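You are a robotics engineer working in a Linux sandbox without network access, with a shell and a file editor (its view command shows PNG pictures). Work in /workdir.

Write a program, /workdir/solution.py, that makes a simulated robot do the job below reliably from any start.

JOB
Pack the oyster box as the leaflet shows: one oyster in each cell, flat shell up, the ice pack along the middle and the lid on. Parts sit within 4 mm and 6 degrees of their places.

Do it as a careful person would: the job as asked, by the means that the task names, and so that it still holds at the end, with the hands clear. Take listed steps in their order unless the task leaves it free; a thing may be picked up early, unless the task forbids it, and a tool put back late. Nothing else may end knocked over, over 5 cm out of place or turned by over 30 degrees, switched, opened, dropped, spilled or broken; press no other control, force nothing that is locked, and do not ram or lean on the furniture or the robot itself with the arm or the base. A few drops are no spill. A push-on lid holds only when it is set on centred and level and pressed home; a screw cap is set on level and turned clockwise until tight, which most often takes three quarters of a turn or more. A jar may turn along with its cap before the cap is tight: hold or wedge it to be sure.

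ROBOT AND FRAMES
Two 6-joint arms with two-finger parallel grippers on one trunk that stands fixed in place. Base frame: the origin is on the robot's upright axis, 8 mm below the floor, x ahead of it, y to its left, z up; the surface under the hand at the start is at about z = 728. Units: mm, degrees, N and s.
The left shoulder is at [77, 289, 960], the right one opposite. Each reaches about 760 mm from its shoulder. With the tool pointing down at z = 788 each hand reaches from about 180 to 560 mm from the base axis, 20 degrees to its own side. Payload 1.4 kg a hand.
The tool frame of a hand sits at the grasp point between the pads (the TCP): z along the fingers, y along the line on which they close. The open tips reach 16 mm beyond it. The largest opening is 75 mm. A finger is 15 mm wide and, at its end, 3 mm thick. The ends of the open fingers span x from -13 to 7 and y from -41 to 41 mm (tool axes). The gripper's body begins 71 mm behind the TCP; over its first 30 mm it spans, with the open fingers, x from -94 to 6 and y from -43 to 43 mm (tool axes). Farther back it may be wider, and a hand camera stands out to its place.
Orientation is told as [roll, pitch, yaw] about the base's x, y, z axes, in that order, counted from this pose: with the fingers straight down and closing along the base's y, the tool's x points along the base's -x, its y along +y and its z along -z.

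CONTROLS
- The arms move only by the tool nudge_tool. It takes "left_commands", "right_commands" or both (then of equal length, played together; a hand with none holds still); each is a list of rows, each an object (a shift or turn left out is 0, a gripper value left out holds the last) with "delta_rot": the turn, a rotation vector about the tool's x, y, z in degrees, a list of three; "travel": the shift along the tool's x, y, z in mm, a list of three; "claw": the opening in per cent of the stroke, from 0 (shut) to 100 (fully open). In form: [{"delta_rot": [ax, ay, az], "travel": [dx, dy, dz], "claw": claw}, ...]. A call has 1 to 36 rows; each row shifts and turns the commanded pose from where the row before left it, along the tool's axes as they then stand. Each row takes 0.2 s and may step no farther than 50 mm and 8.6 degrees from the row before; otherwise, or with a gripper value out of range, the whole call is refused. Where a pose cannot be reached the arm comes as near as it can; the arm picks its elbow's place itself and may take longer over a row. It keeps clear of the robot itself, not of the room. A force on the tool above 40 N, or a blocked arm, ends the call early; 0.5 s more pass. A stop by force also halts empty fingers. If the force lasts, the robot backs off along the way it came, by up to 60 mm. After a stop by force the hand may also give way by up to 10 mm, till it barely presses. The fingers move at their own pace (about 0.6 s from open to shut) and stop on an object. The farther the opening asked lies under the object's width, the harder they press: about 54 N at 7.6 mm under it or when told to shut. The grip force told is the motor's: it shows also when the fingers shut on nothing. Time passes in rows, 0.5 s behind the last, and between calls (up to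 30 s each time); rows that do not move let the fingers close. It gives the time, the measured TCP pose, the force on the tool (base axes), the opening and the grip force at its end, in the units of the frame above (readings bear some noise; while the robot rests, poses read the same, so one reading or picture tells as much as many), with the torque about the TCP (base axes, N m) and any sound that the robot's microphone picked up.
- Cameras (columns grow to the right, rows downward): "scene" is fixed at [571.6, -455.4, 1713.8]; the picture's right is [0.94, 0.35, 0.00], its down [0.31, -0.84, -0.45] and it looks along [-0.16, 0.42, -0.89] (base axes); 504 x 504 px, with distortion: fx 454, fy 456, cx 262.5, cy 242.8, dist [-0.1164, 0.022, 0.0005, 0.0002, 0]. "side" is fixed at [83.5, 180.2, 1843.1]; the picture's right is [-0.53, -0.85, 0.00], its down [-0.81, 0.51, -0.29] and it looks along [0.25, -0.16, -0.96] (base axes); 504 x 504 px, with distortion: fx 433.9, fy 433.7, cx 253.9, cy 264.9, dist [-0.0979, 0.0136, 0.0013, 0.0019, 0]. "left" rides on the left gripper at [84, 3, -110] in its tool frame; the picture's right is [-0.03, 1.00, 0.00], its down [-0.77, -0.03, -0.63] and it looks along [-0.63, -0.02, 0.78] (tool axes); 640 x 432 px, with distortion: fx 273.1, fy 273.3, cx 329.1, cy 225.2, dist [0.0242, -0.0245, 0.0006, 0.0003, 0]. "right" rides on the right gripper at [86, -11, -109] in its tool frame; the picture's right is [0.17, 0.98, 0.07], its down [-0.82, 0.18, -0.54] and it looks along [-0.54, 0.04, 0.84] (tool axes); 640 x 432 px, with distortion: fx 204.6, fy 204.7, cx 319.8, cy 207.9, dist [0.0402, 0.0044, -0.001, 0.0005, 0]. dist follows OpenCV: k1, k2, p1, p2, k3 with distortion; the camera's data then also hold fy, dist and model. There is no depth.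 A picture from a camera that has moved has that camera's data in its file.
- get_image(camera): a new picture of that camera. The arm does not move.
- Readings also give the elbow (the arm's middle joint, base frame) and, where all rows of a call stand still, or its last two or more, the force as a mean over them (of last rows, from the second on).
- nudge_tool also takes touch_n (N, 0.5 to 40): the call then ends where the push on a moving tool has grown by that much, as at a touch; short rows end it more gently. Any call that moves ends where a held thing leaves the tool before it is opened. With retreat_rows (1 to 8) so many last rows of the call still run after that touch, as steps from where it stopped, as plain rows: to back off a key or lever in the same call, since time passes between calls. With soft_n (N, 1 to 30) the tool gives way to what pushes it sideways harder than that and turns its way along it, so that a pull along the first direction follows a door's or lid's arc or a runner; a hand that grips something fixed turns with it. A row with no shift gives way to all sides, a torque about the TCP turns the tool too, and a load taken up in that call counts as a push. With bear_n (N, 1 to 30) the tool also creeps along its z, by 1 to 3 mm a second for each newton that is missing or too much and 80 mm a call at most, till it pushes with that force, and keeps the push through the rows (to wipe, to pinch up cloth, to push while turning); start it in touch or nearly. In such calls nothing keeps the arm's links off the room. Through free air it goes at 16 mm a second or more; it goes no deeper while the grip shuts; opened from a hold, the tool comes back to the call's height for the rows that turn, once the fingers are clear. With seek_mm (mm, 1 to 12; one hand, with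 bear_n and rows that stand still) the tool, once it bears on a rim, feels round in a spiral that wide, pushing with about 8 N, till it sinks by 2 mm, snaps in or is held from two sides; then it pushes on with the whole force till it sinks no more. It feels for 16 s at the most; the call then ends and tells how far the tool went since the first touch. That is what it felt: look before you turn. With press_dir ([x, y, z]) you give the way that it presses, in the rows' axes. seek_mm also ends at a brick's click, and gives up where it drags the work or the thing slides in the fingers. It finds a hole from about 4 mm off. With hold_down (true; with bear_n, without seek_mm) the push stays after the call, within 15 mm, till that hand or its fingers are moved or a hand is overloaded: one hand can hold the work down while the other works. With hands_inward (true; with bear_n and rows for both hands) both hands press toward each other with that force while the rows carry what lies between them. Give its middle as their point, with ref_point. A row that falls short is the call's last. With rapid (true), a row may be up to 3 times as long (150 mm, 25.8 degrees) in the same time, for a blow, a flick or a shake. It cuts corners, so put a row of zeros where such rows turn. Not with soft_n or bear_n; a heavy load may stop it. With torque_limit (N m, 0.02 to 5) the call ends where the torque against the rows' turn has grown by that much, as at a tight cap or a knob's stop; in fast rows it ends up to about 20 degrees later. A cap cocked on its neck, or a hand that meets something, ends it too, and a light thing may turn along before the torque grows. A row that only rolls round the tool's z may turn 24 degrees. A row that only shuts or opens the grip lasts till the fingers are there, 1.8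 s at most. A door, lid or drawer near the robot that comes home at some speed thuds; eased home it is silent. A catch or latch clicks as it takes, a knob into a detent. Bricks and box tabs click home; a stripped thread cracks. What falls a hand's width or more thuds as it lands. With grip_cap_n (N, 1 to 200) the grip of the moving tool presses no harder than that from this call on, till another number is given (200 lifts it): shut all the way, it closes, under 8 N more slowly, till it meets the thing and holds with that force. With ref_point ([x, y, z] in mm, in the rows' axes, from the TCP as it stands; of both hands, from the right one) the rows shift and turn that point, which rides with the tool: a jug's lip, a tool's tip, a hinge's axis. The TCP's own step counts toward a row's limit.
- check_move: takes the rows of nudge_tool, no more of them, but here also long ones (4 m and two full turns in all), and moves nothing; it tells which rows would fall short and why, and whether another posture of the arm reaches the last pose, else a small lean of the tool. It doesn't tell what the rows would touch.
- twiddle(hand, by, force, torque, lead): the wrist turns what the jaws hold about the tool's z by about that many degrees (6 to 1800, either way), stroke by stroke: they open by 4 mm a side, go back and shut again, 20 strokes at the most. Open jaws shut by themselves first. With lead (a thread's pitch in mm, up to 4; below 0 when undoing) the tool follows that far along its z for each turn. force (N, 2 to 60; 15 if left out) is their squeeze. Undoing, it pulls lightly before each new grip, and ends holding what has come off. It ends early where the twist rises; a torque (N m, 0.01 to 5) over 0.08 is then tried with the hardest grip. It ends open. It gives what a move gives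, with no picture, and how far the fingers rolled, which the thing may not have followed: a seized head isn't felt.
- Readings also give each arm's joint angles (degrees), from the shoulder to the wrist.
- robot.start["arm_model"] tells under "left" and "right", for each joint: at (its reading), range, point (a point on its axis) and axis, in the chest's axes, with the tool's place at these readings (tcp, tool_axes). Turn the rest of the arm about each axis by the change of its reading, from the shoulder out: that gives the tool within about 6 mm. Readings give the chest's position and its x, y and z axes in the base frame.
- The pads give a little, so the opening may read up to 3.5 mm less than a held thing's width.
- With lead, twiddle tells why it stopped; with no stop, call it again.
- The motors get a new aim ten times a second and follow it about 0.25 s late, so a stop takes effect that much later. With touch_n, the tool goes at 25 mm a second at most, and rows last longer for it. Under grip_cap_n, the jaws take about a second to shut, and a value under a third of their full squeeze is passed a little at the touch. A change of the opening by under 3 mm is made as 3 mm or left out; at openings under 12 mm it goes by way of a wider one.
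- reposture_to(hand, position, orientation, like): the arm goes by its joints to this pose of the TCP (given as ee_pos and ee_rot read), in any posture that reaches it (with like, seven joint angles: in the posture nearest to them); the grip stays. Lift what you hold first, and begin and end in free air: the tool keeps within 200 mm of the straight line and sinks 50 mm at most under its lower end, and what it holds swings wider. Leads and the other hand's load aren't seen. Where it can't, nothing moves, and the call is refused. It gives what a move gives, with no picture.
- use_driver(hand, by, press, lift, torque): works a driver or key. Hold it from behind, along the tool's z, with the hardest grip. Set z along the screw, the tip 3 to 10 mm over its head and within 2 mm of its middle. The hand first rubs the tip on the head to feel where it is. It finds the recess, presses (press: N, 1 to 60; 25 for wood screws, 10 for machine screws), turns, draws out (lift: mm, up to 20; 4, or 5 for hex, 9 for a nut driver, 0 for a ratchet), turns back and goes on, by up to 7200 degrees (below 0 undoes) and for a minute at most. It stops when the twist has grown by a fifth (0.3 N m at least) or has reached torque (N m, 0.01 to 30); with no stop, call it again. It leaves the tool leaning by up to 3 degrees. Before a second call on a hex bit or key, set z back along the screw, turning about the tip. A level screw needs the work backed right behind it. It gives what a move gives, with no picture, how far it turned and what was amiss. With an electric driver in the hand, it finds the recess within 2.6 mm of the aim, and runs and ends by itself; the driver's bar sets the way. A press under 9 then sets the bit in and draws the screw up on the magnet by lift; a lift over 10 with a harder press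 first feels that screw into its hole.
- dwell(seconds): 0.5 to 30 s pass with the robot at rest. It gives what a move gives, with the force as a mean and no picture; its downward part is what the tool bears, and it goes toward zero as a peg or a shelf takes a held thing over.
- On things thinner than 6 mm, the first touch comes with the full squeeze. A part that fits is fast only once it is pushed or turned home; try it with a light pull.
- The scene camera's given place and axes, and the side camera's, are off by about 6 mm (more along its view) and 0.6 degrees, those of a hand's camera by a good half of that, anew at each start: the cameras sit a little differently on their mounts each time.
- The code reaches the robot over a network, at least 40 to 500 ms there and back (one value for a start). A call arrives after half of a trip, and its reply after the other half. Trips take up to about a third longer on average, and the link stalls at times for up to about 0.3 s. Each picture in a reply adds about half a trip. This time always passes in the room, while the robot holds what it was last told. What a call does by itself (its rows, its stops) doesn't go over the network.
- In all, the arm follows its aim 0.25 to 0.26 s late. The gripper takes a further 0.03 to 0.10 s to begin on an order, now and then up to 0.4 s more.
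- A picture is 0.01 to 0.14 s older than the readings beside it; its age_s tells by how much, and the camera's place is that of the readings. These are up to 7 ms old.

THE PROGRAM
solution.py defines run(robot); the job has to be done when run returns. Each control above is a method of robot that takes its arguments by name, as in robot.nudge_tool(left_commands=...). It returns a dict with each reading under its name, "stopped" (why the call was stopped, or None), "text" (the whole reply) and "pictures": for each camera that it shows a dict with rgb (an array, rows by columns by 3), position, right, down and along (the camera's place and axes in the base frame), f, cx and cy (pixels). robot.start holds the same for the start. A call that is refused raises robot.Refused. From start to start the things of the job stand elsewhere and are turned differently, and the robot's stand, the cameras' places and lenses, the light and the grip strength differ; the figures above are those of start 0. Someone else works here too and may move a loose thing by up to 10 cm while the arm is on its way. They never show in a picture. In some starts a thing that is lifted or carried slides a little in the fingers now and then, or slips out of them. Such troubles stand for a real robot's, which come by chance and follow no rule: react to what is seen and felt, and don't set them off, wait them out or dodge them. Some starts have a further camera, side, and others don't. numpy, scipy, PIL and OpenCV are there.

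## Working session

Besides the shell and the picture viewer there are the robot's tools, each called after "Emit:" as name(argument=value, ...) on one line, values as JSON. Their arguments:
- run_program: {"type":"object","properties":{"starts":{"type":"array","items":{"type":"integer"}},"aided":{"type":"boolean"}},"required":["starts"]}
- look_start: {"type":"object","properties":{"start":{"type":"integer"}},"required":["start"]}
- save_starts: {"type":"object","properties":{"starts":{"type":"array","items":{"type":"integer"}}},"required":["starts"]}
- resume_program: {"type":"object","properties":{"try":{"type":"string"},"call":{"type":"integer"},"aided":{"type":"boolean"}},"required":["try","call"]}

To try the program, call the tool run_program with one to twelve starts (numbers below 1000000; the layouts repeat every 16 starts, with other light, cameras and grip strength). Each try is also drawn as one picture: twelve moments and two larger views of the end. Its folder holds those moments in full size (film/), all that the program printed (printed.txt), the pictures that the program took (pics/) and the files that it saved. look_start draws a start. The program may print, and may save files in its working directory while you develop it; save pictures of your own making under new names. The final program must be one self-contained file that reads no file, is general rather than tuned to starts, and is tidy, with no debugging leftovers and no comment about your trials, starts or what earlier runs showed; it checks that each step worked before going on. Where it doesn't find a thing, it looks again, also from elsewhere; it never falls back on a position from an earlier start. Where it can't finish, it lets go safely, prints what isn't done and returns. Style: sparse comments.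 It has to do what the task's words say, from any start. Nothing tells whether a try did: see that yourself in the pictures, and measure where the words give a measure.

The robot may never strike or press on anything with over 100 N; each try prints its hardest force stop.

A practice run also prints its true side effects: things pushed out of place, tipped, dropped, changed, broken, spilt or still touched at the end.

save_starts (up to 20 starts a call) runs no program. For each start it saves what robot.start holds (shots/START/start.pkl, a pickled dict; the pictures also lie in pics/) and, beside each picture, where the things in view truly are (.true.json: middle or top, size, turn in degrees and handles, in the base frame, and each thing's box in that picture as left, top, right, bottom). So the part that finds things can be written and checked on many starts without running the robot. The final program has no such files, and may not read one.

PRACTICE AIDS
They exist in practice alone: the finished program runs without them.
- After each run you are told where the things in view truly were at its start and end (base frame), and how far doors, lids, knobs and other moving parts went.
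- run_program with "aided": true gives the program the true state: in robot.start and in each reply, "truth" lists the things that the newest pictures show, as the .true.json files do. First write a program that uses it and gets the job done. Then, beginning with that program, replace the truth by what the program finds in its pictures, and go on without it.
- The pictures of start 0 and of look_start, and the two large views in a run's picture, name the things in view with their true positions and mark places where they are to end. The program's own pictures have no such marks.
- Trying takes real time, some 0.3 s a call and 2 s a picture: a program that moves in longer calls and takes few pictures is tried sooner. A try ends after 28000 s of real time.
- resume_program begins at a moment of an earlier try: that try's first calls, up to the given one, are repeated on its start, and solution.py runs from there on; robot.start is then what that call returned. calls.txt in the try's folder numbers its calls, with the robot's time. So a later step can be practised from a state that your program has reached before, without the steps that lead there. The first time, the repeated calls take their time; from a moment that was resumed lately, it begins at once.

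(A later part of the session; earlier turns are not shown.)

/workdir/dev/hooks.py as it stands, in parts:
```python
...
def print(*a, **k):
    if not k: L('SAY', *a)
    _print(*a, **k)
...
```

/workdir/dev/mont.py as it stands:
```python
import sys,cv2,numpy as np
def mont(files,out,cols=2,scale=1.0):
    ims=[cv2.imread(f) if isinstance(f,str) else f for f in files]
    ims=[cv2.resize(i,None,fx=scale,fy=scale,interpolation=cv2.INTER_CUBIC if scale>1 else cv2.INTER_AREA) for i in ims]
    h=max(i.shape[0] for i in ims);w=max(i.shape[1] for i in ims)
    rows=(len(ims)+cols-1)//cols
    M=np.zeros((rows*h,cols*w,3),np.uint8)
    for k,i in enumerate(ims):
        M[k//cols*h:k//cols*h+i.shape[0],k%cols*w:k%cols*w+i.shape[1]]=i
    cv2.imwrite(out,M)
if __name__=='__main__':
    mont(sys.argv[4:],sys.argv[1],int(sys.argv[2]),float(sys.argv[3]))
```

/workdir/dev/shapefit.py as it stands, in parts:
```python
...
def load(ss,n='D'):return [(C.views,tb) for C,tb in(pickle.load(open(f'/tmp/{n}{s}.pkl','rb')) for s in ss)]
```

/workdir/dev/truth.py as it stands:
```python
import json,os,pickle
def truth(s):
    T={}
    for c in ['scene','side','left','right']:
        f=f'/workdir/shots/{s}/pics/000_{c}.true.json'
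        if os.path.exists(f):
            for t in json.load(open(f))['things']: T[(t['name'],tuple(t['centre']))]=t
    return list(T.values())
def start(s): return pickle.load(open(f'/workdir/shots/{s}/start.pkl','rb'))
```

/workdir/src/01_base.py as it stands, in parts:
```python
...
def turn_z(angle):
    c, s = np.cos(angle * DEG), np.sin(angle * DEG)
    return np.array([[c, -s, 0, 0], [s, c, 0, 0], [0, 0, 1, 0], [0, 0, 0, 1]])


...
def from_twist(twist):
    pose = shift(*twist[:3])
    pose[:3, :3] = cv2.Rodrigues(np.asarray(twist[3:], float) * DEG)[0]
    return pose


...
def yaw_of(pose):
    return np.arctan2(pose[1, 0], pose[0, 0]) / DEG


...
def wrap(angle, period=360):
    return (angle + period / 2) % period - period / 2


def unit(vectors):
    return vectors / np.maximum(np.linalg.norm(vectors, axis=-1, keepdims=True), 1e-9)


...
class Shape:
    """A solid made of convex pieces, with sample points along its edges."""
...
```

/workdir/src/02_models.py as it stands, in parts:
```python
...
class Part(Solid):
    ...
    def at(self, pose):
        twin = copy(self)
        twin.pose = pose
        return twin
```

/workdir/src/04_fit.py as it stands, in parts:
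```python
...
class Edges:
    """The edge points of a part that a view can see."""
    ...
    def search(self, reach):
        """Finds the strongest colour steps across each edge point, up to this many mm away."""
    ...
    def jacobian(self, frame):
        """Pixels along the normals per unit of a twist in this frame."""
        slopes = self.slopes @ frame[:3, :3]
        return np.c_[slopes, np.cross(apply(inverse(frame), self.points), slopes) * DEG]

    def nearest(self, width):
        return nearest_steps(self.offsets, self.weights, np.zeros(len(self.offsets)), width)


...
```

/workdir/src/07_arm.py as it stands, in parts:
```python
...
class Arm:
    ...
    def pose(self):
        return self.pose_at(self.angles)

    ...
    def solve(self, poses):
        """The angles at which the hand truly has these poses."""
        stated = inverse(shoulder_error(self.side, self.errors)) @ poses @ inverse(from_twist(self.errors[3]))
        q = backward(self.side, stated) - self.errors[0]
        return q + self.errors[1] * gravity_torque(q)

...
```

View /workdir/v/a.png

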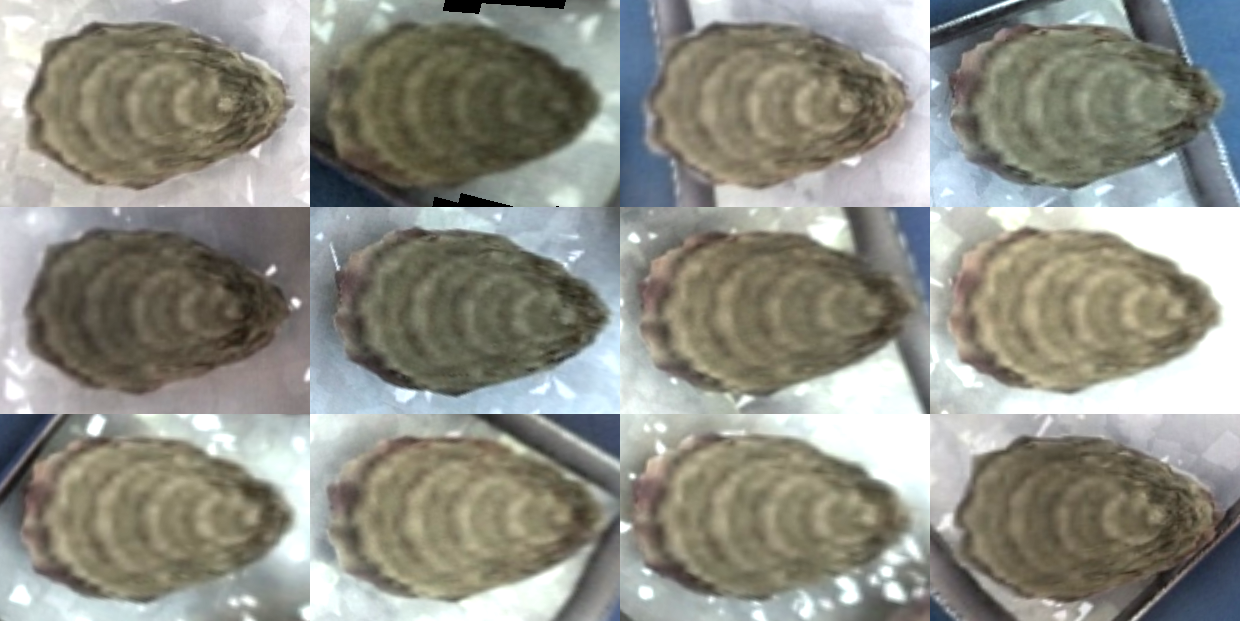

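```bash
cd /workdir/dev && export OMP_NUM_THREADS=1 OPENBLAS_NUM_THREADS=1; cat > t_o4.py <<'E'
from off import *
import off
D=pickle.load(open('/tmp/oy.pkl','rb'));N=24
ang=np.arange(N)*2*np.pi/N;base=np.c_[.6+41.3*np.cos(ang),24.9*np.sin(ang)*(1-.28*np.cos(ang))]
nrm=unit(np.roll(base,-1,0)-np.roll(base,1,0))[:,::-1]*(1,-1)
def shape(o,k):return Shape([np.vstack([np.c_[o*s,np.full(len(o),z)] for z,s in((0,.4),(8,.8),(20,1),(26,.6))])*k],3)
def lsq(p,v,sc,dof,wmm):
    for _ in range(4):
        e=Edges(v,p,sc).search(4);pm=np.linalg.norm(e.slopes,axis=1);o,w=e.nearest(wmm*pm.mean());w=w*e.length;J=e.jacobian(p.pose)[:,dof]
        t=np.zeros(6);t[dof]=np.linalg.solve(J.T*w@J,J.T*w@o);p.pose=p.pose@from_twist(t)
    return e,o/pm,w
def test(o,wmm):
    E=[]
    for b,v,sc,err in D:
        p=b.at(b.pose);p.shape=shape(o,b.scale);lsq(p,v,sc,[0,1,5],wmm);E.append(err+wrap(yaw_of(p.pose)-yaw_of(b.pose)))
    return '%.2f/%.2f/%.1f'%(np.mean(E),np.std(E),np.abs(E).max())
print([test(base,w) for w in(.4,.8,1.5,2.5)]);o=base.copy()
for it in range(5):
    S=np.zeros((2,N))
    for b,v,sc,err in D:
        p=b.at(b.pose@turn_z(-err));p.shape=shape(o,b.scale);e,r,w=lsq(p,v,sc,[0,1],1.5)
        K=np.exp(-np.sum((e.local[:,None,:2]/b.scale-o)**2,-1)/25)*(w*(e.local[:,2]>16))[:,None];S+=[r@K,K.sum(0)]
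    o=o+.7*nrm*(S[0]/S[1])[:,None]
print([test(o,w) for w in(.4,.8,1.5,2.5)]);h=o[ConvexHull(o).vertices];print(h.round(1).tolist(),h.max(0)+h.min(0))
E
python3 t_o4.py
```

```text
['-0.19/1.15/3.0', '-0.25/1.39/5.4', '-0.40/1.83/8.3', '-0.45/2.94/14.0']
['-0.19/1.19/4.6', '-0.17/1.48/6.3', '-0.22/1.73/7.4', '-0.29/2.45/11.2']
[[-40.3, 0.0], [-39.5, -8.2], [-35.4, -15.6], [-28.3, -20.5], [-20.0, -24.5], [-10.1, -25.8], [0.6, -25.0], [21.0, -18.0], [30.0, -14.4], [36.6, -9.7], [40.9, -5.0], [42.7, -0.0], [40.8, 4.9], [36.5, 9.5], [29.6, 13.8], [21.1, 18.3], [11.5, 23.0], [0.7, 25.2], [-20.2, 25.0], [-28.5, 20.9], [-35.2, 15.5], [-38.2, 7.8]] [ 2.33 -0.6 ]
```

```bash
cd /workdir && ls && ls src dev && wc -l src/* && cat src/01_base.py src/02_models.py src/03_view.py
```

```text
dev
pics
runs
shots
solution.py
src
start0
v
dev:
al.py
ba.py
ba2.py
ba3.py
ba4.py
base.py
build.py
ed.py
fr.py
fr2.py
fr3.py
geo0.py
geo1.py
hooks.py
kin.py
lg.sh
mont.py
off.py
old
shapefit.py
t_all.py
t_cal.py
t_col.py
t_div.py
t_find.py
t_find2.py
t_o3.py
t_o4.py
t_oy.py
t_oy2.py
t_pat.py
t_plan.py
t_plan2.py
t_rest.py
t_s.py
t_z.py
t_z2.py
tr.py
truth.py
x_1.py
x_2.py
x_3.py
x_fric.py
x_survey.py

src:
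01_base.py
02_models.py
03_view.py
04_fit.py
05_calibrate.py
06_search.py
07_arm.py
08_plan.py
09_job.py
  232 src/01_base.py
  135 src/02_models.py
   86 src/03_view.py
  199 src/04_fit.py
  111 src/05_calibrate.py
  188 src/06_search.py
  193 src/07_arm.py
  284 src/08_plan.py
  362 src/09_job.py
 1790 total
"""Packs the oyster box: long divider, short dividers, six oysters, ice pack, lid.

Poses are 4 x 4 matrices in the base frame; lengths are in mm and angles in degrees.
"""
import itertools
from collections import namedtuple
from copy import copy
from functools import lru_cache

import cv2
import numpy as np
from scipy.linalg import block_diag
from scipy.ndimage import gaussian_filter, gaussian_filter1d
from scipy.optimize import linear_sum_assignment
from scipy.sparse import csr_matrix
from scipy.spatial import ConvexHull
from scipy.spatial.transform import Rotation

DEG = np.pi / 180
UP = np.array([0.0, 0.0, 1.0])


class Trouble(Exception):
    """A step did not work out; the things have to be looked at afresh."""


# ---------------------------------------------------------------- geometry

def shift(x=0.0, y=0.0, z=0.0):
    pose = np.eye(4)
    pose[:3, 3] = x, y, z
    return pose


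def turn_x(angle):
    c, s = np.cos(angle * DEG), np.sin(angle * DEG)
    return np.array([[1, 0, 0, 0], [0, c, -s, 0], [0, s, c, 0], [0, 0, 0, 1]])


def turn_y(angle):
    c, s = np.cos(angle * DEG), np.sin(angle * DEG)
    return np.array([[c, 0, s, 0], [0, 1, 0, 0], [-s, 0, c, 0], [0, 0, 0, 1]])


def turn_z(angle):
    c, s = np.cos(angle * DEG), np.sin(angle * DEG)
    return np.array([[c, -s, 0, 0], [s, c, 0, 0], [0, 0, 1, 0], [0, 0, 0, 1]])


def raised(pose, height):
    return shift(z=height) @ pose


def inverse(pose):
    out = np.eye(4)
    out[:3, :3] = pose[:3, :3].T
    out[:3, 3] = -pose[:3, 3] @ pose[:3, :3]
    return out


def apply(pose, points):
    return np.asarray(points, float) @ pose[:3, :3].T + pose[:3, 3]


def from_twist(twist):
    pose = shift(*twist[:3])
    pose[:3, :3] = cv2.Rodrigues(np.asarray(twist[3:], float) * DEG)[0]
    return pose


def to_twist(pose):
    return np.r_[pose[:3, 3], Rotation.from_matrix(pose[:3, :3]).as_rotvec() / DEG]


def difference(a, b):
    """Distance and angle between two poses."""
    cosine = (np.sum(a[:3, :3] * b[:3, :3]) - 1) / 2
    return np.linalg.norm(a[:3, 3] - b[:3, 3]), np.arccos(min(1, max(-1, cosine))) / DEG


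def between(a, b, length, angle):
    """Poses on the straight way from a (left out) to b, in steps of at most this size."""
    twist = to_twist(inverse(a) @ b)
    count = int(max(np.linalg.norm(twist[:3]) / length, np.linalg.norm(twist[3:]) / angle)) + 1
    return [a @ from_twist(twist * (k + 1) / count) for k in range(count)]


def yaw_of(pose):
    return np.arctan2(pose[1, 0], pose[0, 0]) / DEG


def tilt_of(pose):
    return np.arccos(min(1, max(-1, pose[2, 2]))) / DEG


def wrap(angle, period=360):
    return (angle + period / 2) % period - period / 2


def unit(vectors):
    return vectors / np.maximum(np.linalg.norm(vectors, axis=-1, keepdims=True), 1e-9)


def cuboid(x, y, z):
    """Corners of a box; each side is given as a span or as a half length."""
    return np.array(list(itertools.product(*[(-s, s) if np.isscalar(s) else s for s in (x, y, z)])), float)


def prism(outline, half_thickness):
    return np.array([(x, y, z) for x, z in outline for y in (-half_thickness, half_thickness)], float)


class Shape:
    """A solid made of convex pieces, with sample points along its edges."""

    def __init__(self, pieces, spacing=4.0):
        self.planes, self.starts, corners, samples = [], [], [], []
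        for piece in pieces:
            hull = ConvexHull(piece)
            corners.append(hull.points[hull.vertices])
            self.starts.append(len(self.planes))
            self.planes.extend(np.unique(hull.equations.round(5), axis=0))
            for face, (simplex, neighbours) in enumerate(zip(hull.simplices, hull.neighbors)):
                for k, other in enumerate(neighbours):
                    n1, n2 = hull.equations[face, :3], hull.equations[other, :3]
                    if other < face or n1 @ n2 > 0.99999:
                        continue
                    a, b = hull.points[np.delete(simplex, k)]
                    count = max(1, round(np.linalg.norm(b - a) / spacing))
                    samples += [(a + (b - a) * (i + 0.5) / count, unit(b - a), n1, n2) for i in range(count)]
        self.planes, self.pieces, self.corners = np.array(self.planes), corners, np.vstack(corners)
        points, tangents, n1, n2 = np.array(samples).transpose(1, 0, 2)
        cosine = np.sum(n1 * n2, 1)[:, None]
        real = np.ones(len(points), bool)
        if len(pieces) > 1:
            for a, b in ((n1, n2), (n2, n1)):
                real &= self.distance(points + 0.5 * unit(b - cosine * a) - 0.001 * a) > 0
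        self.points, self.tangents, self.faces = points[real], tangents[real], (n1[real], n2[real])
        self.sharp = cosine[real, 0] < 0.6
        self.surface = np.vstack([self.corners, self.points])
        self.low, self.high = self.corners.min(0), self.corners.max(0)
        self.middle = (self.low + self.high) / 2
        self.radius = np.linalg.norm(self.corners - self.middle, axis=1).max()

    def distance(self, points):
        """Lower bound of the distance to the solid; negative inside."""
        height = points @ self.planes[:, :3].T + self.planes[:, 3]
        return np.maximum.reduceat(height, self.starts, axis=1).min(1)

    def hides(self, eye, points):
        rays = points - eye
        hidden = np.zeros(len(points), bool)
        near = np.linalg.norm(np.cross(unit(rays), self.middle - eye), axis=1) < self.radius
        if near.any():
            rate = rays[near] @ self.planes[:, :3].T + 1e-9
            when = -(self.planes[:, :3] @ eye + self.planes[:, 3] + 0.05) / rate
            enter = np.maximum.reduceat(np.where(rate < 0, when, 0), self.starts, axis=1)
            leave = np.minimum.reduceat(np.where(rate > 0, when, 1), self.starts, axis=1)
            hidden[near] = (np.maximum(enter, 0) < np.minimum(leave, 1)).any(1)
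        return hidden


# ---------------------------------------------------------------- arm kinematics

DOWN = np.diag([-1.0, 1.0, -1.0, 1.0])
SHOULDER = {"left": shift(60, 300, 960), "right": shift(60, -300, 960)}
UPPER_ARM, FOREARM, WRIST_DROP = 264.0, (245.0, 60.0), 74.0
FLANGE_TO_TOOL = shift(-44, 0, -166.3) @ DOWN
JOINT_LOW = np.array([-135, -75, 24, -85, -84, -114.0])
JOINT_HIGH = np.array([135, 112, 165, 85, 84, 114.0])
MOTOR_GAIN = np.array([80, 80, 80, 10, 10, 10]) * DEG
STROKE = 75.0


def link_poses(side, q):
    """Frames of the upper arm, forearm, wrist and tool."""
    upper = SHOULDER[side] @ turn_z(q[0]) @ shift(20) @ turn_y(q[1])
    fore = upper @ shift(z=UPPER_ARM) @ turn_y(q[2] - 90)
    wrist = fore @ shift(FOREARM[0], 0, FOREARM[1]) @ turn_y(q[3] - 90)
    return np.array([upper, fore, wrist, wrist @ shift(z=-WRIST_DROP) @ turn_x(q[4]) @ turn_z(q[5]) @ FLANGE_TO_TOOL])


def forward(side, q):
    return link_poses(side, q)[-1]


def backward(side, poses):
    """Joint angles for one tool pose or an array of them; NaN where it is too far away."""
    flange = inverse(SHOULDER[side]) @ poses @ inverse(FLANGE_TO_TOOL)
    x, y, z = np.moveaxis(flange[..., :3, :], (-2, -1), (0, 1))
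    heading = np.arctan2(y[3], x[3])
    x, y = np.cos(heading) * x + np.sin(heading) * y, np.cos(heading) * y - np.sin(heading) * x
    pitch = np.arctan2(x[2], z[2])
    out, up = x[3] + WRIST_DROP * np.sin(pitch) - 20, z[3] + WRIST_DROP * np.cos(pitch)
    fore = np.hypot(*FOREARM)
    cosine = (out ** 2 + up ** 2 - UPPER_ARM ** 2 - fore ** 2) / (2 * UPPER_ARM * fore)
    bend = np.arccos(np.where(np.abs(cosine) <= 1, cosine, np.nan))
    shoulder = np.arctan2(out, up) - np.arctan2(fore * np.sin(bend), UPPER_ARM + fore * cosine)
    elbow = bend + np.arctan2(FOREARM[1], FOREARM[0])
    return np.stack([heading, shoulder, elbow, pitch + np.pi - shoulder - elbow,
                     -np.arcsin(np.clip(y[2], -1, 1)), np.arctan2(y[0], y[1])], -1) / DEG


def joint_room(q):
    """Degrees to the nearest joint limit; negative where the arm cannot go."""
    return np.nan_to_num(np.minimum(q - JOINT_LOW, JOINT_HIGH - q).min(-1), nan=-99)


def gravity_torque(q):
    shoulder, fore, pitch = np.moveaxis(np.cumsum(q[..., 1:4], -1) - (0, 14, 180), -1, 0) * DEG
    roll = q[..., 4] * DEG
    wrist = (0.9 + 0.6 * np.cos(roll)) * np.sin(pitch) - 0.1 * np.cos(pitch)
    elbow = wrist - 4.9 * np.sin(fore)
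    none = np.zeros_like(roll)
    return np.stack([none, elbow - 8.4 * np.sin(shoulder), elbow, wrist, 0.6 * np.sin(roll) * np.cos(pitch), none], -1)


# Rows: joint zero errors, give per N m, error at the shoulder, error at the tool.
ERROR_MEAN = np.array([[0] * 6, [0.32, 0.045, 0.03, 0.55, 0.6, 0.55], [0] * 6, [0] * 6])
ERROR_SPREAD = np.array([[1, 0.7, 0.7, 3, 1.5, 3], [0.08, 0.03, 0.04, 0.15, 0.2, 0.15],
                         [12, 8, 12, 1.2, 1.2, 0.5], [5, 3, 5, 0.4, 0.4, 0.4]])


def shoulder_error(side, errors):
    return SHOULDER[side] @ from_twist(errors[2]) @ inverse(SHOULDER[side])


def true_links(side, errors, q, lag=0.0):
    """Where the links really are when the motors read q and trail their aim by lag."""
    torque = gravity_torque(q) + MOTOR_GAIN * lag
    *links, tool = shoulder_error(side, errors) @ link_poses(side, q + errors[0] - errors[1] * torque)
    return links + [tool @ from_twist(errors[3])]


# ---------------------------------------------------------------- shapes of the robot and of the things

def mirrored(pieces, *axes):
    for axis in axes:
        pieces = pieces + [piece * np.where(np.arange(3) == axis, -1, 1) for piece in pieces]
    return pieces


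def rod(a, b, radius):
    along = unit(np.subtract(b, a))
    first = unit(np.cross(along, np.eye(3)[np.abs(along).argmin()]))
    angles = (np.arange(8)[:, None] + 0.5) * np.pi / 4
    ring = 1.05 * radius * (np.cos(angles) * first + np.sin(angles) * np.cross(along, first))
    return np.vstack([ring + a, ring + b])


def finger_pieces(gap):
    sections = [[(5, 0, 14.8), (5, 2.8, 14.8), (-6.7, 0, 13.4), (-6.7, 2.8, 13.4)]]
    for z, back, inner, outer in ((-11, -24.6, 0, 6.7), (-47, -57.3, 2.2, 21.7), (-61, -67.3, 2.2, 25.8)):
        sections.append([(x, y, z) for x in (5.5, back) for y in (inner, outer)])
    return mirrored([np.array(a + b) + (0, gap / 2, 0) for a, b in zip(sections, sections[1:])], 1)


@lru_cache(None)
def hand_shape(gap):
    return Shape(finger_pieces(gap) + [
        prism([(6, -61), (6, -74), (-95, -74), (-95, -57), (-60, -46)], max(43, gap / 2 + 26)),
        cuboid((-94, 6), 43, (-101, -74)), rod((-44, 0, -101), (-44, 0, -195), 31)], 6)


def camera_shape(lens):
    return Shape([rod((-44, 0, -122), lens + (10, 0, -12), 9), cuboid(17, 16, 17) + lens + (8, 0, -11)], 8)


UPPER_ARM_SHAPE = Shape([rod((0, 0, 0), (0, 0, 264), 34), rod((0, -45, 264), (0, 45, 264), 36)], 12)
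FOREARM_SHAPE = Shape([rod((0, 0, 0), (70, 0, 60), 38), rod((50, 0, 60), (275, 0, 60), 34)], 12)
WRIST_SHAPE = Shape([rod((0, -36, 0), (0, 36, 0), 31), rod((0, 0, 0), (65, 0, -50), 30),
                     rod((30, 0, -74), (92, 0, -74), 31)], 12)
TRUNK_SHAPE = Shape([cuboid((-130, 160), 440, (790, 868)), rod((-50, 0, 868), (-50, 0, 1800), 40)]
                    + mirrored([rod((60, 300, 868), (60, 300, 990), 50)], 1), 25)
TOP_SHAPE = Shape([cuboid((0, 1400), 1200, (-100, 0))], 2000)

FLOOR, RIM, DIVIDER_TOP, LID_PLUG = 6.0, 69.0, 46.0, 8.3
BLOCK_PLATE, BLOCK_PITCH, ICE_LEVEL, PAN_RIM = 8.0, 35.6, 10.3, 19.0
CELLS = [(x, y) for x in (-83, 0, 83) for y in (-52, 52)]


def box_pieces():
    wall = [(0, 0), (0, RIM), (-3.5, RIM), (-6, RIM - 2.5), (-6, 0)]
    rib = [(2.5, FLOOR), (8.5, FLOOR), (8.5, 41), (5.2, 41), (2.5, 37)]
    return ([cuboid(129, 108, (0, FLOOR))]
            + mirrored([prism(wall, 108) + (129, 0, 0)], 0)
            + mirrored([prism(wall, 129)[:, [1, 0, 2]] + (0, 108, 0)], 1)
            + mirrored([prism(rib, 3.5)[:, [1, 0, 2]] + (119.5, 0, 0)], 0, 1)
            + mirrored([piece + (41, 98.5, 0) for piece in mirrored([prism(rib, 3.5)], 0)], 0, 1))


def oyster_pieces():
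    angles = np.arange(16) * np.pi / 8
    outline = np.c_[0.6 + 41.3 * np.cos(angles), 24.9 * np.sin(angles) * (1 - 0.28 * np.cos(angles))]
    return [np.vstack([np.c_[outline * size, np.full(16, z)] for z, size in ((0, 0.4), (8, 0.8), (20, 1), (26, 0.6))])]


PIECES = {
    "fingers": finger_pieces(STROKE),
    "box": box_pieces(),
    "long divider": [cuboid(122, 2, (0, 20)), cuboid(38.5, 2, (0, 40))] + mirrored([cuboid((43.5, 122), 2, (0, 40))], 0),
    "short divider": [cuboid(101, 2, (20, 40))] + mirrored([cuboid((2.5, 101), 2, (0, 40))], 0),
    "block": [cuboid(99.6, 46.8, (0, BLOCK_PLATE))]
             + mirrored([cuboid((67, 83), y, (BLOCK_PLATE, 20.3)) for y in ((3, 32.6), (38.6, 46.8))], 0, 1),
    "dividers": [cuboid(105, 42, (0, 36))],
    "oyster": oyster_pieces(),
    "ice pack": [np.vstack([cuboid(82.5, 24.5, (2.5, 15.5)), cuboid(80, 27, (2.5, 15.5)), cuboid(80, 24.5, (0, 18))])],
    "lid": [cuboid(122, 101, (0, LID_PLUG)), cuboid(129, 108, (LID_PLUG, 11.8)), cuboid(59.5, 7.7, (11.8, 28.7))],
    "leaflet": [prism([(-110, 0), (110, 0), (68, 248)], 210)[:, [1, 0, 2]]],
}


def pan_pieces(x, y):
    return mirrored([cuboid((x - 8, x), y, (0, PAN_RIM))], 0) + mirrored([cuboid(x, (y - 8, y), (0, PAN_RIM))], 1)


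@lru_cache(None)
def thing_shape(kind, scale):
    return Shape([piece * scale for piece in PIECES[kind]], {"leaflet": 10, "fingers": 2}.get(kind, 4))


class Solid:
    def __init__(self, shape, pose):
        self.shape, self.pose = shape, pose

    @property
    def middle(self):
        return apply(self.pose, self.shape.middle)

    @property
    def corners(self):
        return apply(self.pose, self.shape.corners)

    def clearance(self, other, enough=30.0):
        """Roughly the distance between two solids; negative where they overlap."""
        least = enough
        if np.linalg.norm(self.middle - other.middle) < self.shape.radius + other.shape.radius + enough:
            for a, b in ((self, other), (other, self)):
                points = apply(inverse(b.pose) @ a.pose, a.shape.surface)
                points = points[np.all((points > b.shape.low - enough) & (points < b.shape.high + enough), 1)]
                if len(points):
                    least = min(least, b.shape.distance(points).min())
        return least


class Part(Solid):
    """A thing on the table. Its origin is the middle of its underside, and x runs along its length."""

    def __init__(self, kind, scale, pose=None):
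        super().__init__(None, pose)
        self.kind = kind
        self.resize(scale)

    def resize(self, scale):
        self.scale = scale
        if self.kind in PIECES:
            self.shape = thing_shape(self.kind, 1.0 if self.kind == "leaflet" else round(scale, 3))

    def move(self, pose, riders=()):
        change = pose @ inverse(self.pose)
        for each in (self, *riders):
            each.pose = from_twist(to_twist(change @ each.pose))

    def at(self, pose):
        twin = copy(self)
        twin.pose = pose
        return twin


# ---------------------------------------------------------------- pictures

PIXEL = 1 / 230
TABLE_GREEN = 95


def camera_pose(picture):
    pose = shift(*picture["position"])
    pose[:3, :3] = Rotation.from_matrix(np.c_[picture["right"], picture["down"], picture["along"]]).as_matrix()
    return pose


def sample(image, pixels):
    """Bilinear values of an image at (column, row) positions of any shape."""
    flat = pixels.reshape(-1, 2).astype(np.float32)
    padded = np.zeros((len(flat) // 1024 + 1, 1024, 2), np.float32)
    padded.reshape(-1, 2)[:len(flat)] = flat
    values = cv2.remap(image, padded, None, cv2.INTER_LINEAR, borderMode=cv2.BORDER_REPLICATE)
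    return values.reshape((-1,) + image.shape[2:])[:len(flat)].reshape(pixels.shape[:-1] + image.shape[2:])


def hidden(eye, points, solids):
    result = np.zeros(len(points), bool)
    for solid in solids:
        back = inverse(solid.pose)
        result[~result] = solid.shape.hides(apply(back, eye), apply(back, points[~result]))
    return result


class View:
    """A picture with its camera."""

    def __init__(self, picture):
        self.rgb, self.pose = np.ascontiguousarray(picture["rgb"]), camera_pose(picture)
        self.focal = np.array([picture["f"], picture.get("fy", picture["f"])])
        self.centre = np.array([picture["cx"], picture["cy"]])
        self.distortion = np.array(picture.get("dist", [0.0] * 5), float)
        self.size = np.array(self.rgb.shape[1::-1])
        self.free = np.ones(self.size[::-1] // 4 + 1, bool)
        self.arm = self.q = self.lag = None

    @property
    def eye(self):
        return self.pose[:3, 3]

    def project(self, points):
        local = (points - self.eye) @ self.pose[:3, :3]
        depth = np.maximum(local[..., 2], 1e-3)
        x, y = np.clip(local[..., 0] / depth, -9, 9), np.clip(local[..., 1] / depth, -9, 9)
        k1, k2, p1, p2, k3 = self.distortion
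        r2 = np.minimum(x * x + y * y, 3.0)
        gain = 1 + r2 * (k1 + r2 * (k2 + r2 * k3))
        return np.stack([x * gain + 2 * p1 * x * y + p2 * (r2 + 2 * x * x),
                         y * gain + 2 * p2 * x * y + p1 * (r2 + 2 * y * y)], -1) * self.focal + self.centre

    def rays(self, pixels):
        """Unit directions in the camera's own axes."""
        matrix = np.array([[self.focal[0], 0, self.centre[0]], [0, self.focal[1], self.centre[1]], [0, 0, 1]])
        flat = cv2.undistortPointsIter(np.array(pixels, float).reshape(-1, 1, 2), matrix, self.distortion,
                                       None, None, (3, 30, 1e-6)).reshape(-1, 2)
        return unit(np.c_[flat, np.ones(len(flat))])

    def mask(self, solids, margin=1):
        """Leaves out the pixels that these solids cover."""
        grid = np.indices(self.free.shape).reshape(2, -1).T[:, ::-1] * 4 + 1.5
        far = apply(self.pose, 3000 * self.rays(grid))
        covered = hidden(self.eye, far, solids).reshape(self.free.shape).astype(np.uint8)
        self.free = cv2.dilate(covered, np.ones((2 * margin + 1,) * 2)) == 0

    def contains(self, pixels):
        inside = np.all((pixels > 3) & (pixels < self.size - 4), axis=-1)
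        inside &= np.sum(((pixels - self.centre) / self.focal) ** 2, -1) < 2.25
        cells = (pixels * inside[..., None] // 4).astype(int)
        return inside & self.free[cells[..., 1], cells[..., 0]]

    def sees(self, points, solids):
        seen = self.contains(self.project(points))
        seen[seen] = ~hidden(self.eye, points[seen], solids)
        return seen

    def slopes(self, points, normals):
        """How far each point's picture moves along its normal per mm of the point."""
        here = self.project(points)
        return np.stack([np.sum((self.project(points + 0.1 * e) - here) * normals, 1) * 10 for e in np.eye(3)], 1)
```

```bash
cd /workdir && cat src/04_fit.py src/05_calibrate.py
```

```text
# ---------------------------------------------------------------- fitting shapes to edges

def ramp(value, zero, one):
    return np.clip((value - zero) / (one - zero), 0, 1)


def likeness(kind, colour):
    """How well colours suit a kind of thing, from 0 to 1."""
    red, green, blue = np.moveaxis(colour.astype(np.float32) + 8, -1, 0)
    warmth = np.log(red / blue)
    if kind == "fingers":
        return 0.6 + 0.4 * ramp(np.maximum(red, blue), 130, 80)
    if kind == "table":
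        return ramp(warmth, -0.15, -0.35) * ramp(green, 1.6 * TABLE_GREEN, 1.35 * TABLE_GREEN)
    if kind == "ice pack":
        return ramp(warmth, -0.1, -0.3) * ramp(green, 0.9 * TABLE_GREEN, 1.55 * TABLE_GREEN)
    if kind == "ice":
        return ramp(np.abs(warmth - 0.03), 0.4, 0.25) * ramp(blue, 85, 115)
    if kind == "oyster":
        return ramp(warmth, -0.1, 0.15) * ramp(np.log(red / green), 0.32, 0.2) * ramp(blue, 165, 110)
    if kind in ("block", "leaflet"):
        return ramp(warmth, -0.4, -0.1)
    return ramp(warmth, -0.1, 0.4)


class Edges:
    """The edge points of a part that a view can see."""

    def __init__(self, view, part, scene):
        shape = part.shape
        toward = unit(apply(inverse(part.pose), view.eye) - shape.points)
        first, second = (np.sum(toward * normal, 1) for normal in shape.faces)
        outline = first * second < 0
        shaded = shape.points[:, 2] < (4 if part.kind == "ice pack" else -1)
        chosen = np.flatnonzero((outline | (shape.sharp & (first > 0.05) & (second > 0.05))) & ~shaded)
        lifted = apply(part.pose, shape.points[chosen] + 0.6 * toward[chosen])
        chosen = chosen[view.sees(lifted, [part] + [other for other in scene if other is not part])]
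        self.view, self.part, self.local, self.outline = view, part, shape.points[chosen], outline[chosen]
        self.points = apply(part.pose, self.local)
        self.pixels = view.project(self.points)
        along = view.project(apply(part.pose, self.local + shape.tangents[chosen])) - self.pixels
        self.length = np.clip(np.linalg.norm(along, axis=1), 0, 1.5)
        self.along = unit(along)
        outward = view.project(apply(part.pose, self.local + sum(n[chosen] for n in shape.faces))) - self.pixels
        normals = self.along[:, ::-1] * [1, -1]
        self.normals = normals * np.where(np.sum(normals * outward, 1) < 0, -1, 1)[:, None]
        self.slopes = view.slopes(self.points, self.normals)
        self.offsets = self.weights = np.zeros((0, 5))

    def search(self, reach):
        """Finds the strongest colour steps across each edge point, up to this many mm away."""
        if not len(self.points):
            return self
        half = int(np.clip(reach * np.linalg.norm(self.slopes, axis=1).max(), 2, 40)) + 3
        steps = np.arange(-half, half + 0.1, 0.5)
        grid = self.pixels[:, None] + steps[:, None] * self.normals[:, None]
        image = self.view.rgb.astype(np.float32)
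        colour = sum(sample(image, grid + k * self.along[:, None]) for k in (-1.5, -0.5, 0.5, 1.5)) / 4
        change = np.linalg.norm(gaussian_filter1d(colour, 1.2, axis=1, order=1), axis=2)
        change *= 200 / (colour.max(2) + 60)
        before, after = np.roll(change, 1, 1), np.roll(change, -1, 1)
        peak = (change > before) & (change >= after) & self.view.contains(grid) & (np.abs(steps) <= half - 2)
        suits = likeness(self.part.kind, colour)
        inner, outer = np.roll(suits, 3, 1), np.roll(suits, -3, 1)
        fitting = np.where(self.outline[:, None], inner * np.clip(0.5 + inner - outer, 0, 1), 0.5 * inner * outer)
        strength = peak * fitting * change ** 2 / (change ** 2 + 16)
        best = np.argsort(-strength, 1)[:, :5]
        refined = steps + 0.25 * (after - before) / np.maximum(2 * change - before - after, 1e-6) * peak
        self.offsets, self.weights = np.take_along_axis(refined, best, 1), np.take_along_axis(strength, best, 1)
        return self

    def jacobian(self, frame):
        """Pixels along the normals per unit of a twist in this frame."""
        slopes = self.slopes @ frame[:3, :3]
        return np.c_[slopes, np.cross(apply(inverse(frame), self.points), slopes) * DEG]

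    def nearest(self, width):
        return nearest_steps(self.offsets, self.weights, np.zeros(len(self.offsets)), width)


def nearest_steps(offsets, weights, moved, width):
    votes = weights * np.exp(-0.5 * np.minimum(((offsets - moved[..., None]) / width) ** 2, 60))
    return offsets[np.arange(len(offsets)), votes.argmax(-1)], votes.max(-1)


def best_twist(edges, frame, spread, guess, tries):
    """The twist in a frame that puts the most edge points on colour steps, given a prior around guess."""
    jacobian = np.vstack([e.jacobian(frame) for e in edges]) * spread
    offsets, weights = np.vstack([e.offsets for e in edges]), np.vstack([e.weights * e.length[:, None] for e in edges])
    stride = len(offsets) * tries // 24000 + 1
    jacobian, offsets, weights = jacobian[::stride], offsets[::stride], weights[::stride] * stride
    centre = guess / spread
    x = np.zeros((tries, 6))
    x[1:] = centre + np.random.default_rng(0).normal(size=(tries - 1, 6))
    widest = max(1.5, 0.4 * np.sqrt(np.mean(np.sum(jacobian ** 2, 1)))) if tries > 1 else 1.2
    for width in np.geomspace(widest, 0.7, 8):
        target, votes = nearest_steps(offsets, weights, x @ jacobian.T, width)
        weighted = jacobian.T * (votes / width ** 2)[:, None]
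        x = np.linalg.solve(weighted @ jacobian + np.eye(6), weighted @ target[..., None] + centre[:, None])[..., 0]
    votes = nearest_steps(offsets, weights, x @ jacobian.T, 0.9)[1]
    return x[np.argmax(votes.sum(1) - 0.7 * np.sum((x - centre) ** 2, 1))] * spread


Fit = namedtuple("Fit", "share length")


def support(part, views, scene):
    """The share of the part's visible outline that lies on colour steps, and that outline's length in points."""
    edges = [Edges(view, part, scene).search(3) for view in views]
    votes = np.concatenate([e.nearest(2.2 if part.kind == "oyster" else 1.3)[1][e.outline] for e in edges])
    length = np.concatenate([e.length[e.outline] for e in edges])
    return Fit(float(np.minimum(4 * votes, 1) @ length / (length.sum() + 2)), float(length.sum()))


def align(part, views, scene, spread, tries=40, riders=()):
    """Moves the part and its riders onto their edges; spread is the doubt about its pose, in its own axes."""
    spread, prior = np.array(spread, float), part.pose
    reach = 2.5 * (spread[:3].max() + spread[3:].max() * DEG * part.shape.radius * 0.7)
    scene = [other for other in scene if other is not part] + [part, *riders]
    for count, distance in ((tries, reach), (1, 3)):
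        edges = [Edges(view, each, scene).search(distance) for view in views for each in (part, *riders)]
        if sum(len(e.points) for e in edges) < 8:
            return Fit(0.0, 0.0)
        twist = best_twist(edges, part.pose, spread, to_twist(inverse(part.pose) @ prior), count)
        part.move(part.pose @ from_twist(twist), riders)
    return support(part, views, scene)


def register(view, parts, scene, spread, tries=30):
    """Corrects the view's camera pose so that parts of known pose lie on their edges."""
    spread, prior = np.array(spread, float), view.pose
    reach = 2.5 * (spread[2] + spread[3] * DEG * np.linalg.norm(parts[0].middle - view.eye))
    for count, distance in ((tries, reach), (1, 3)):
        edges = [Edges(view, part, scene).search(distance) for part in parts]
        if sum(len(e.points) for e in edges) >= 20:
            twist = best_twist(edges, view.pose, spread, to_twist(inverse(prior) @ view.pose), count)
            view.pose = view.pose @ inverse(from_twist(twist))


class Pattern:
    """The growth rings on an oyster's top. They tell its pose even where its outline is too dark to see."""

    def __init__(self, part, view, scene):
        shape = part.shape
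        grid = np.dstack(np.meshgrid(*[np.arange(a, b, 1.2) for a, b in zip(shape.low[:2], shape.high)], indexing="ij"))
        roof = shape.planes[shape.planes[:, 2] > 0.1]
        self.points = np.dstack([grid, np.min(-(grid @ roof[:, :2].T + roof[:, 3]) / roof[:, 2], -1)])
        self.known = covers(shape.corners, grid, 2.5)
        self.known = self.seen(view, part.pose, scene)
        self.marks = self.relief(view, part.pose[None], self.known)[0]

    def seen(self, view, pose, scene):
        seen = view.sees(apply(pose, self.points.reshape(-1, 3)), scene).reshape(self.known.shape)
        return self.known & (cv2.erode(seen.astype(np.uint8), np.ones((3, 3))) > 0)

    def relief(self, view, poses, mask):
        """The fine changes of brightness over the top, for each of these poses."""
        def blurred(values, width):
            return gaussian_filter(values * mask, (0, width, width)) / (gaussian_filter(1.0 * mask, width) + 1e-6)

        points = self.points @ poses[:, None, :3, :3].swapaxes(2, 3) + poses[:, None, None, :3, 3]
        brightness = np.log(sample(view.rgb.mean(2).astype(np.float32), view.project(points)) + 10)
        fine = blurred(brightness, 0.7) - blurred(brightness, 2.5)
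        return mask * fine / np.sqrt(blurred(fine ** 2, 4) + 1e-4)

    def match(self, part, view, scene, spread):
        """Moves the part to where the rings agree best with the view; gives how well, up to 1."""
        random, pose = np.random.default_rng(0), part.pose
        centre, scatter, best = np.zeros(6), np.eye(6), 0.0
        for count in (500, 200, 100, 100, 100, 100, 100):
            mask = self.seen(view, pose @ from_twist(centre * spread), scene)
            if mask.sum() < 300:
                return 0.0
            tries = random.multivariate_normal(centre, scatter, count)
            marks = self.relief(view, pose @ [from_twist(twist) for twist in tries * spread], mask)[:, mask]
            agreement = unit(marks) @ unit(self.marks[mask])
            elite = np.argsort(0.004 * np.sum(tries ** 2, 1) - agreement)[:12]
            centre, best = tries[elite].mean(0), agreement[elite[0]]
            scatter = np.cov(tries[elite].T) + 0.08 * scatter
        part.pose = pose @ from_twist(centre * spread)
        return best


def edge_equations(views, parts, scene, width):
    """Normal equations for a twist of each view and for a twist and a growth in per cent of each part."""
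    size = 6 * len(views) + 7 * len(parts)
    matrix, vector = np.zeros((size, size)), np.zeros(size)
    for (i, view), (j, part) in itertools.product(enumerate(views), enumerate(parts)):
        edges = Edges(view, part, scene).search(3 * width)
        offsets, votes = edges.nearest(width)
        growth = np.sum(edges.slopes * (edges.points - part.pose[:3, 3]), 1) / 100
        jacobian = np.c_[-edges.jacobian(view.pose), edges.jacobian(part.pose), growth]
        weighted = jacobian.T * votes * edges.length / width ** 2
        index = np.r_[6 * i + np.arange(6), 6 * len(views) + 7 * j + np.arange(7)]
        matrix[np.ix_(index, index)] += weighted @ jacobian
        vector[index] += weighted @ offsets
    return matrix, vector


# ---------------------------------------------------------------- calibrating the arms from their own pictures

def trim_camera(arm, views):
    """Finds where the camera really sits, from the outline of the open fingers, and evens out its colours."""
    lens = arm.lens
    lens.rgb, lens.pose = np.median([view.rgb for view in views], 0), arm.stated_mount
    register(lens, [Part("fingers", 1.0, np.eye(4))], [], (2.3, 2.3, 4.4, 0.15, 0.15, 0.2), 80)
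    pixels = np.vstack([view.rgb[:200:4, ::4].reshape(-1, 3) for view in views]) + 1.0
    white = np.median(pixels[(pixels.min(1) > 0.75 * pixels.max(1)) & (pixels[:, 1] > 100)], 0)
    blue = np.median(pixels[pixels[:, 2] > 1.45 * pixels[:, 0]], 0)
    arm.mount, arm.gains = lens.pose, np.diag(white[1] / white * (TABLE_GREEN - 8) / blue[1])
    lens.mask([Solid(hand_shape(STROKE), np.eye(4))], 3)
    for view in views:
        view.rgb, view.free = cv2.transform(view.rgb, arm.gains), lens.free


def matched_rays(views):
    """For each feature found in two views: their numbers and the ray to it in each."""
    sift = cv2.SIFT_create(contrastThreshold=0.02, enable_precise_upscale=True)
    features, matches = [], []
    for view in views:
        points, descriptors = sift.detectAndCompute(cv2.cvtColor(view.rgb, cv2.COLOR_RGB2GRAY), None)
        pixels = np.array([point.pt for point in points])
        usable = view.contains(pixels)
        descriptors = np.sqrt(descriptors / (descriptors.sum(1, keepdims=True) + 1e-6))
        features.append((view.rays(pixels)[usable], descriptors[usable]))
    for i, j in itertools.combinations(range(len(views)), 2):
        similarity = features[i][1] @ features[j][1].T
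        if min(similarity.shape) < 12 or np.linalg.norm(views[i].eye - views[j].eye) < 20:
            continue
        partner = similarity.argmax(1)
        second, first = np.sort(np.partition(similarity, -2)[:, -2:]).T
        good = (1 - first < 0.64 * (1 - second)) & (similarity.argmax(0)[partner] == np.arange(len(partner)))
        if good.sum() < 12:
            continue
        a, b = features[i][0][good], features[j][0][partner[good]]
        agree = cv2.findEssentialMat(a[:, :2] / a[:, 2:], b[:, :2] / b[:, 2:], np.eye(3), cv2.USAC_FAST, 0.99,
                                     PIXEL, 300)[1]
        if agree is not None and agree.sum() >= 12:
            agree = agree[:, 0] > 0
            matches.append((np.full(agree.sum(), i), np.full(agree.sum(), j), a[agree], b[agree]))
    return [np.concatenate(column) for column in zip(*matches)]


def feature_equations(views, matches, width):
    """Normal equations for the twists of the views that make matched rays meet."""
    i, j, a, b = matches
    poses = np.array([view.pose for view in views])
    axes, baseline = poses[:, :3, :3], poses[j, :3, 3] - poses[i, :3, 3]
    a, b = np.einsum("nij,nj->ni", axes[i], a), np.einsum("nij,nj->ni", axes[j], b)
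    size = PIXEL * np.sqrt(np.sum(np.cross(baseline, a) ** 2 + np.cross(baseline, b) ** 2, 1, keepdims=True))
    miss = np.sum(baseline * np.cross(a, b), 1, keepdims=True) / size
    by_place = np.cross(a, b) / size - miss * baseline / np.sum(baseline ** 2, 1, keepdims=True)
    blocks = ((i, -by_place), (i, np.cross(a, np.cross(b, baseline)) * DEG / size),
              (j, by_place), (j, np.cross(b, np.cross(baseline, a)) * DEG / size))
    weight = 0.5 / width / (1 + (miss / width) ** 2)
    values = weight * np.hstack([np.einsum("ni,nij->nj", block, axes[k]) for k, block in blocks])
    columns = np.c_[6 * i[:, None] + np.arange(6), 6 * j[:, None] + np.arange(6)]
    jacobian = csr_matrix((values.ravel(), columns.ravel(), 12 * np.arange(len(i) + 1)), (len(i), 6 * len(views)))
    return (jacobian.T @ jacobian).toarray(), -jacobian.T @ (weight * miss)[:, 0]


class Calibration:
    """Adjusts the arms' errors until their pictures agree with each other and with the things' shapes."""

    def __init__(self, arms, views):
        self.arms, self.views, self.matches = arms, views, matched_rays(views)
        self.wobble = np.zeros((len(views), 6))
        self.place_views()

    def camera(self, k, errors):
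        view = self.views[k]
        return true_links(view.arm.side, errors, view.q, view.lag)[-1] @ view.arm.mount @ from_twist(self.wobble[k])

    def place_views(self):
        for k, view in enumerate(self.views):
            view.pose = self.camera(k, view.arm.errors)

    def influence(self):
        """Twists of the views per unit of each arm's errors and of each view's own wobble."""
        by_errors = np.zeros((len(self.views), 6, 2, 24))
        for k, view in enumerate(self.views):
            for n, nudge in enumerate(0.01 * np.eye(24).reshape(24, 4, 6)):
                m = inverse(view.pose) @ self.camera(k, view.arm.errors + nudge)
                by_errors[k, :, self.arms.index(view.arm), n] = 100 * np.r_[m[:3, 3], m[[2, 0, 1], [1, 2, 0]] / DEG]
        return np.c_[by_errors.reshape(-1, 48), np.eye(self.wobble.size)]

    def step(self, width, table=None, parts=()):
        """One round; the parts stand level on the table, whose height and scale are adjusted too."""
        count = self.wobble.size
        matrix, vector = edge_equations(self.views, parts, table.parts if parts else [], 1.5 * width)
        feature_matrix, feature_vector = feature_equations(self.views, self.matches, width)
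        matrix[:count, :count] += feature_matrix
        vector[:count] += feature_vector
        shared = np.vstack([np.zeros((count, 2))] + [np.eye(7)[:, [2, 6]]] * len(parts))
        influence = np.c_[block_diag(self.influence(), *[np.eye(7)[:, [0, 1, 5]]] * len(parts)), shared]
        loose = np.zeros(3 * len(parts) + 2)
        now = np.r_[np.ravel([arm.errors - ERROR_MEAN for arm in self.arms]), self.wobble.ravel(), loose]
        spread = np.r_[np.ravel([ERROR_SPREAD] * 2), np.tile(np.repeat([0.3, 0.06], 3), len(self.views)), loose + 20]
        change = np.linalg.solve(influence.T @ matrix @ influence + np.diag(spread ** -2),
                                 influence.T @ vector - now / spread ** 2)
        for arm, errors in zip(self.arms, change[:48].reshape(2, 4, 6)):
            arm.errors = arm.errors + errors
        self.wobble += change[48:48 + count].reshape(-1, 6)
        self.place_views()
        for part, (x, y, yaw) in zip(parts, change[48 + count:-2].reshape(-1, 3)):
            part.pose = part.pose @ shift(x, y) @ turn_z(yaw)
        if parts:
            table.resize(table.height + change[-2], table.scale * (1 + change[-1] / 100))
```

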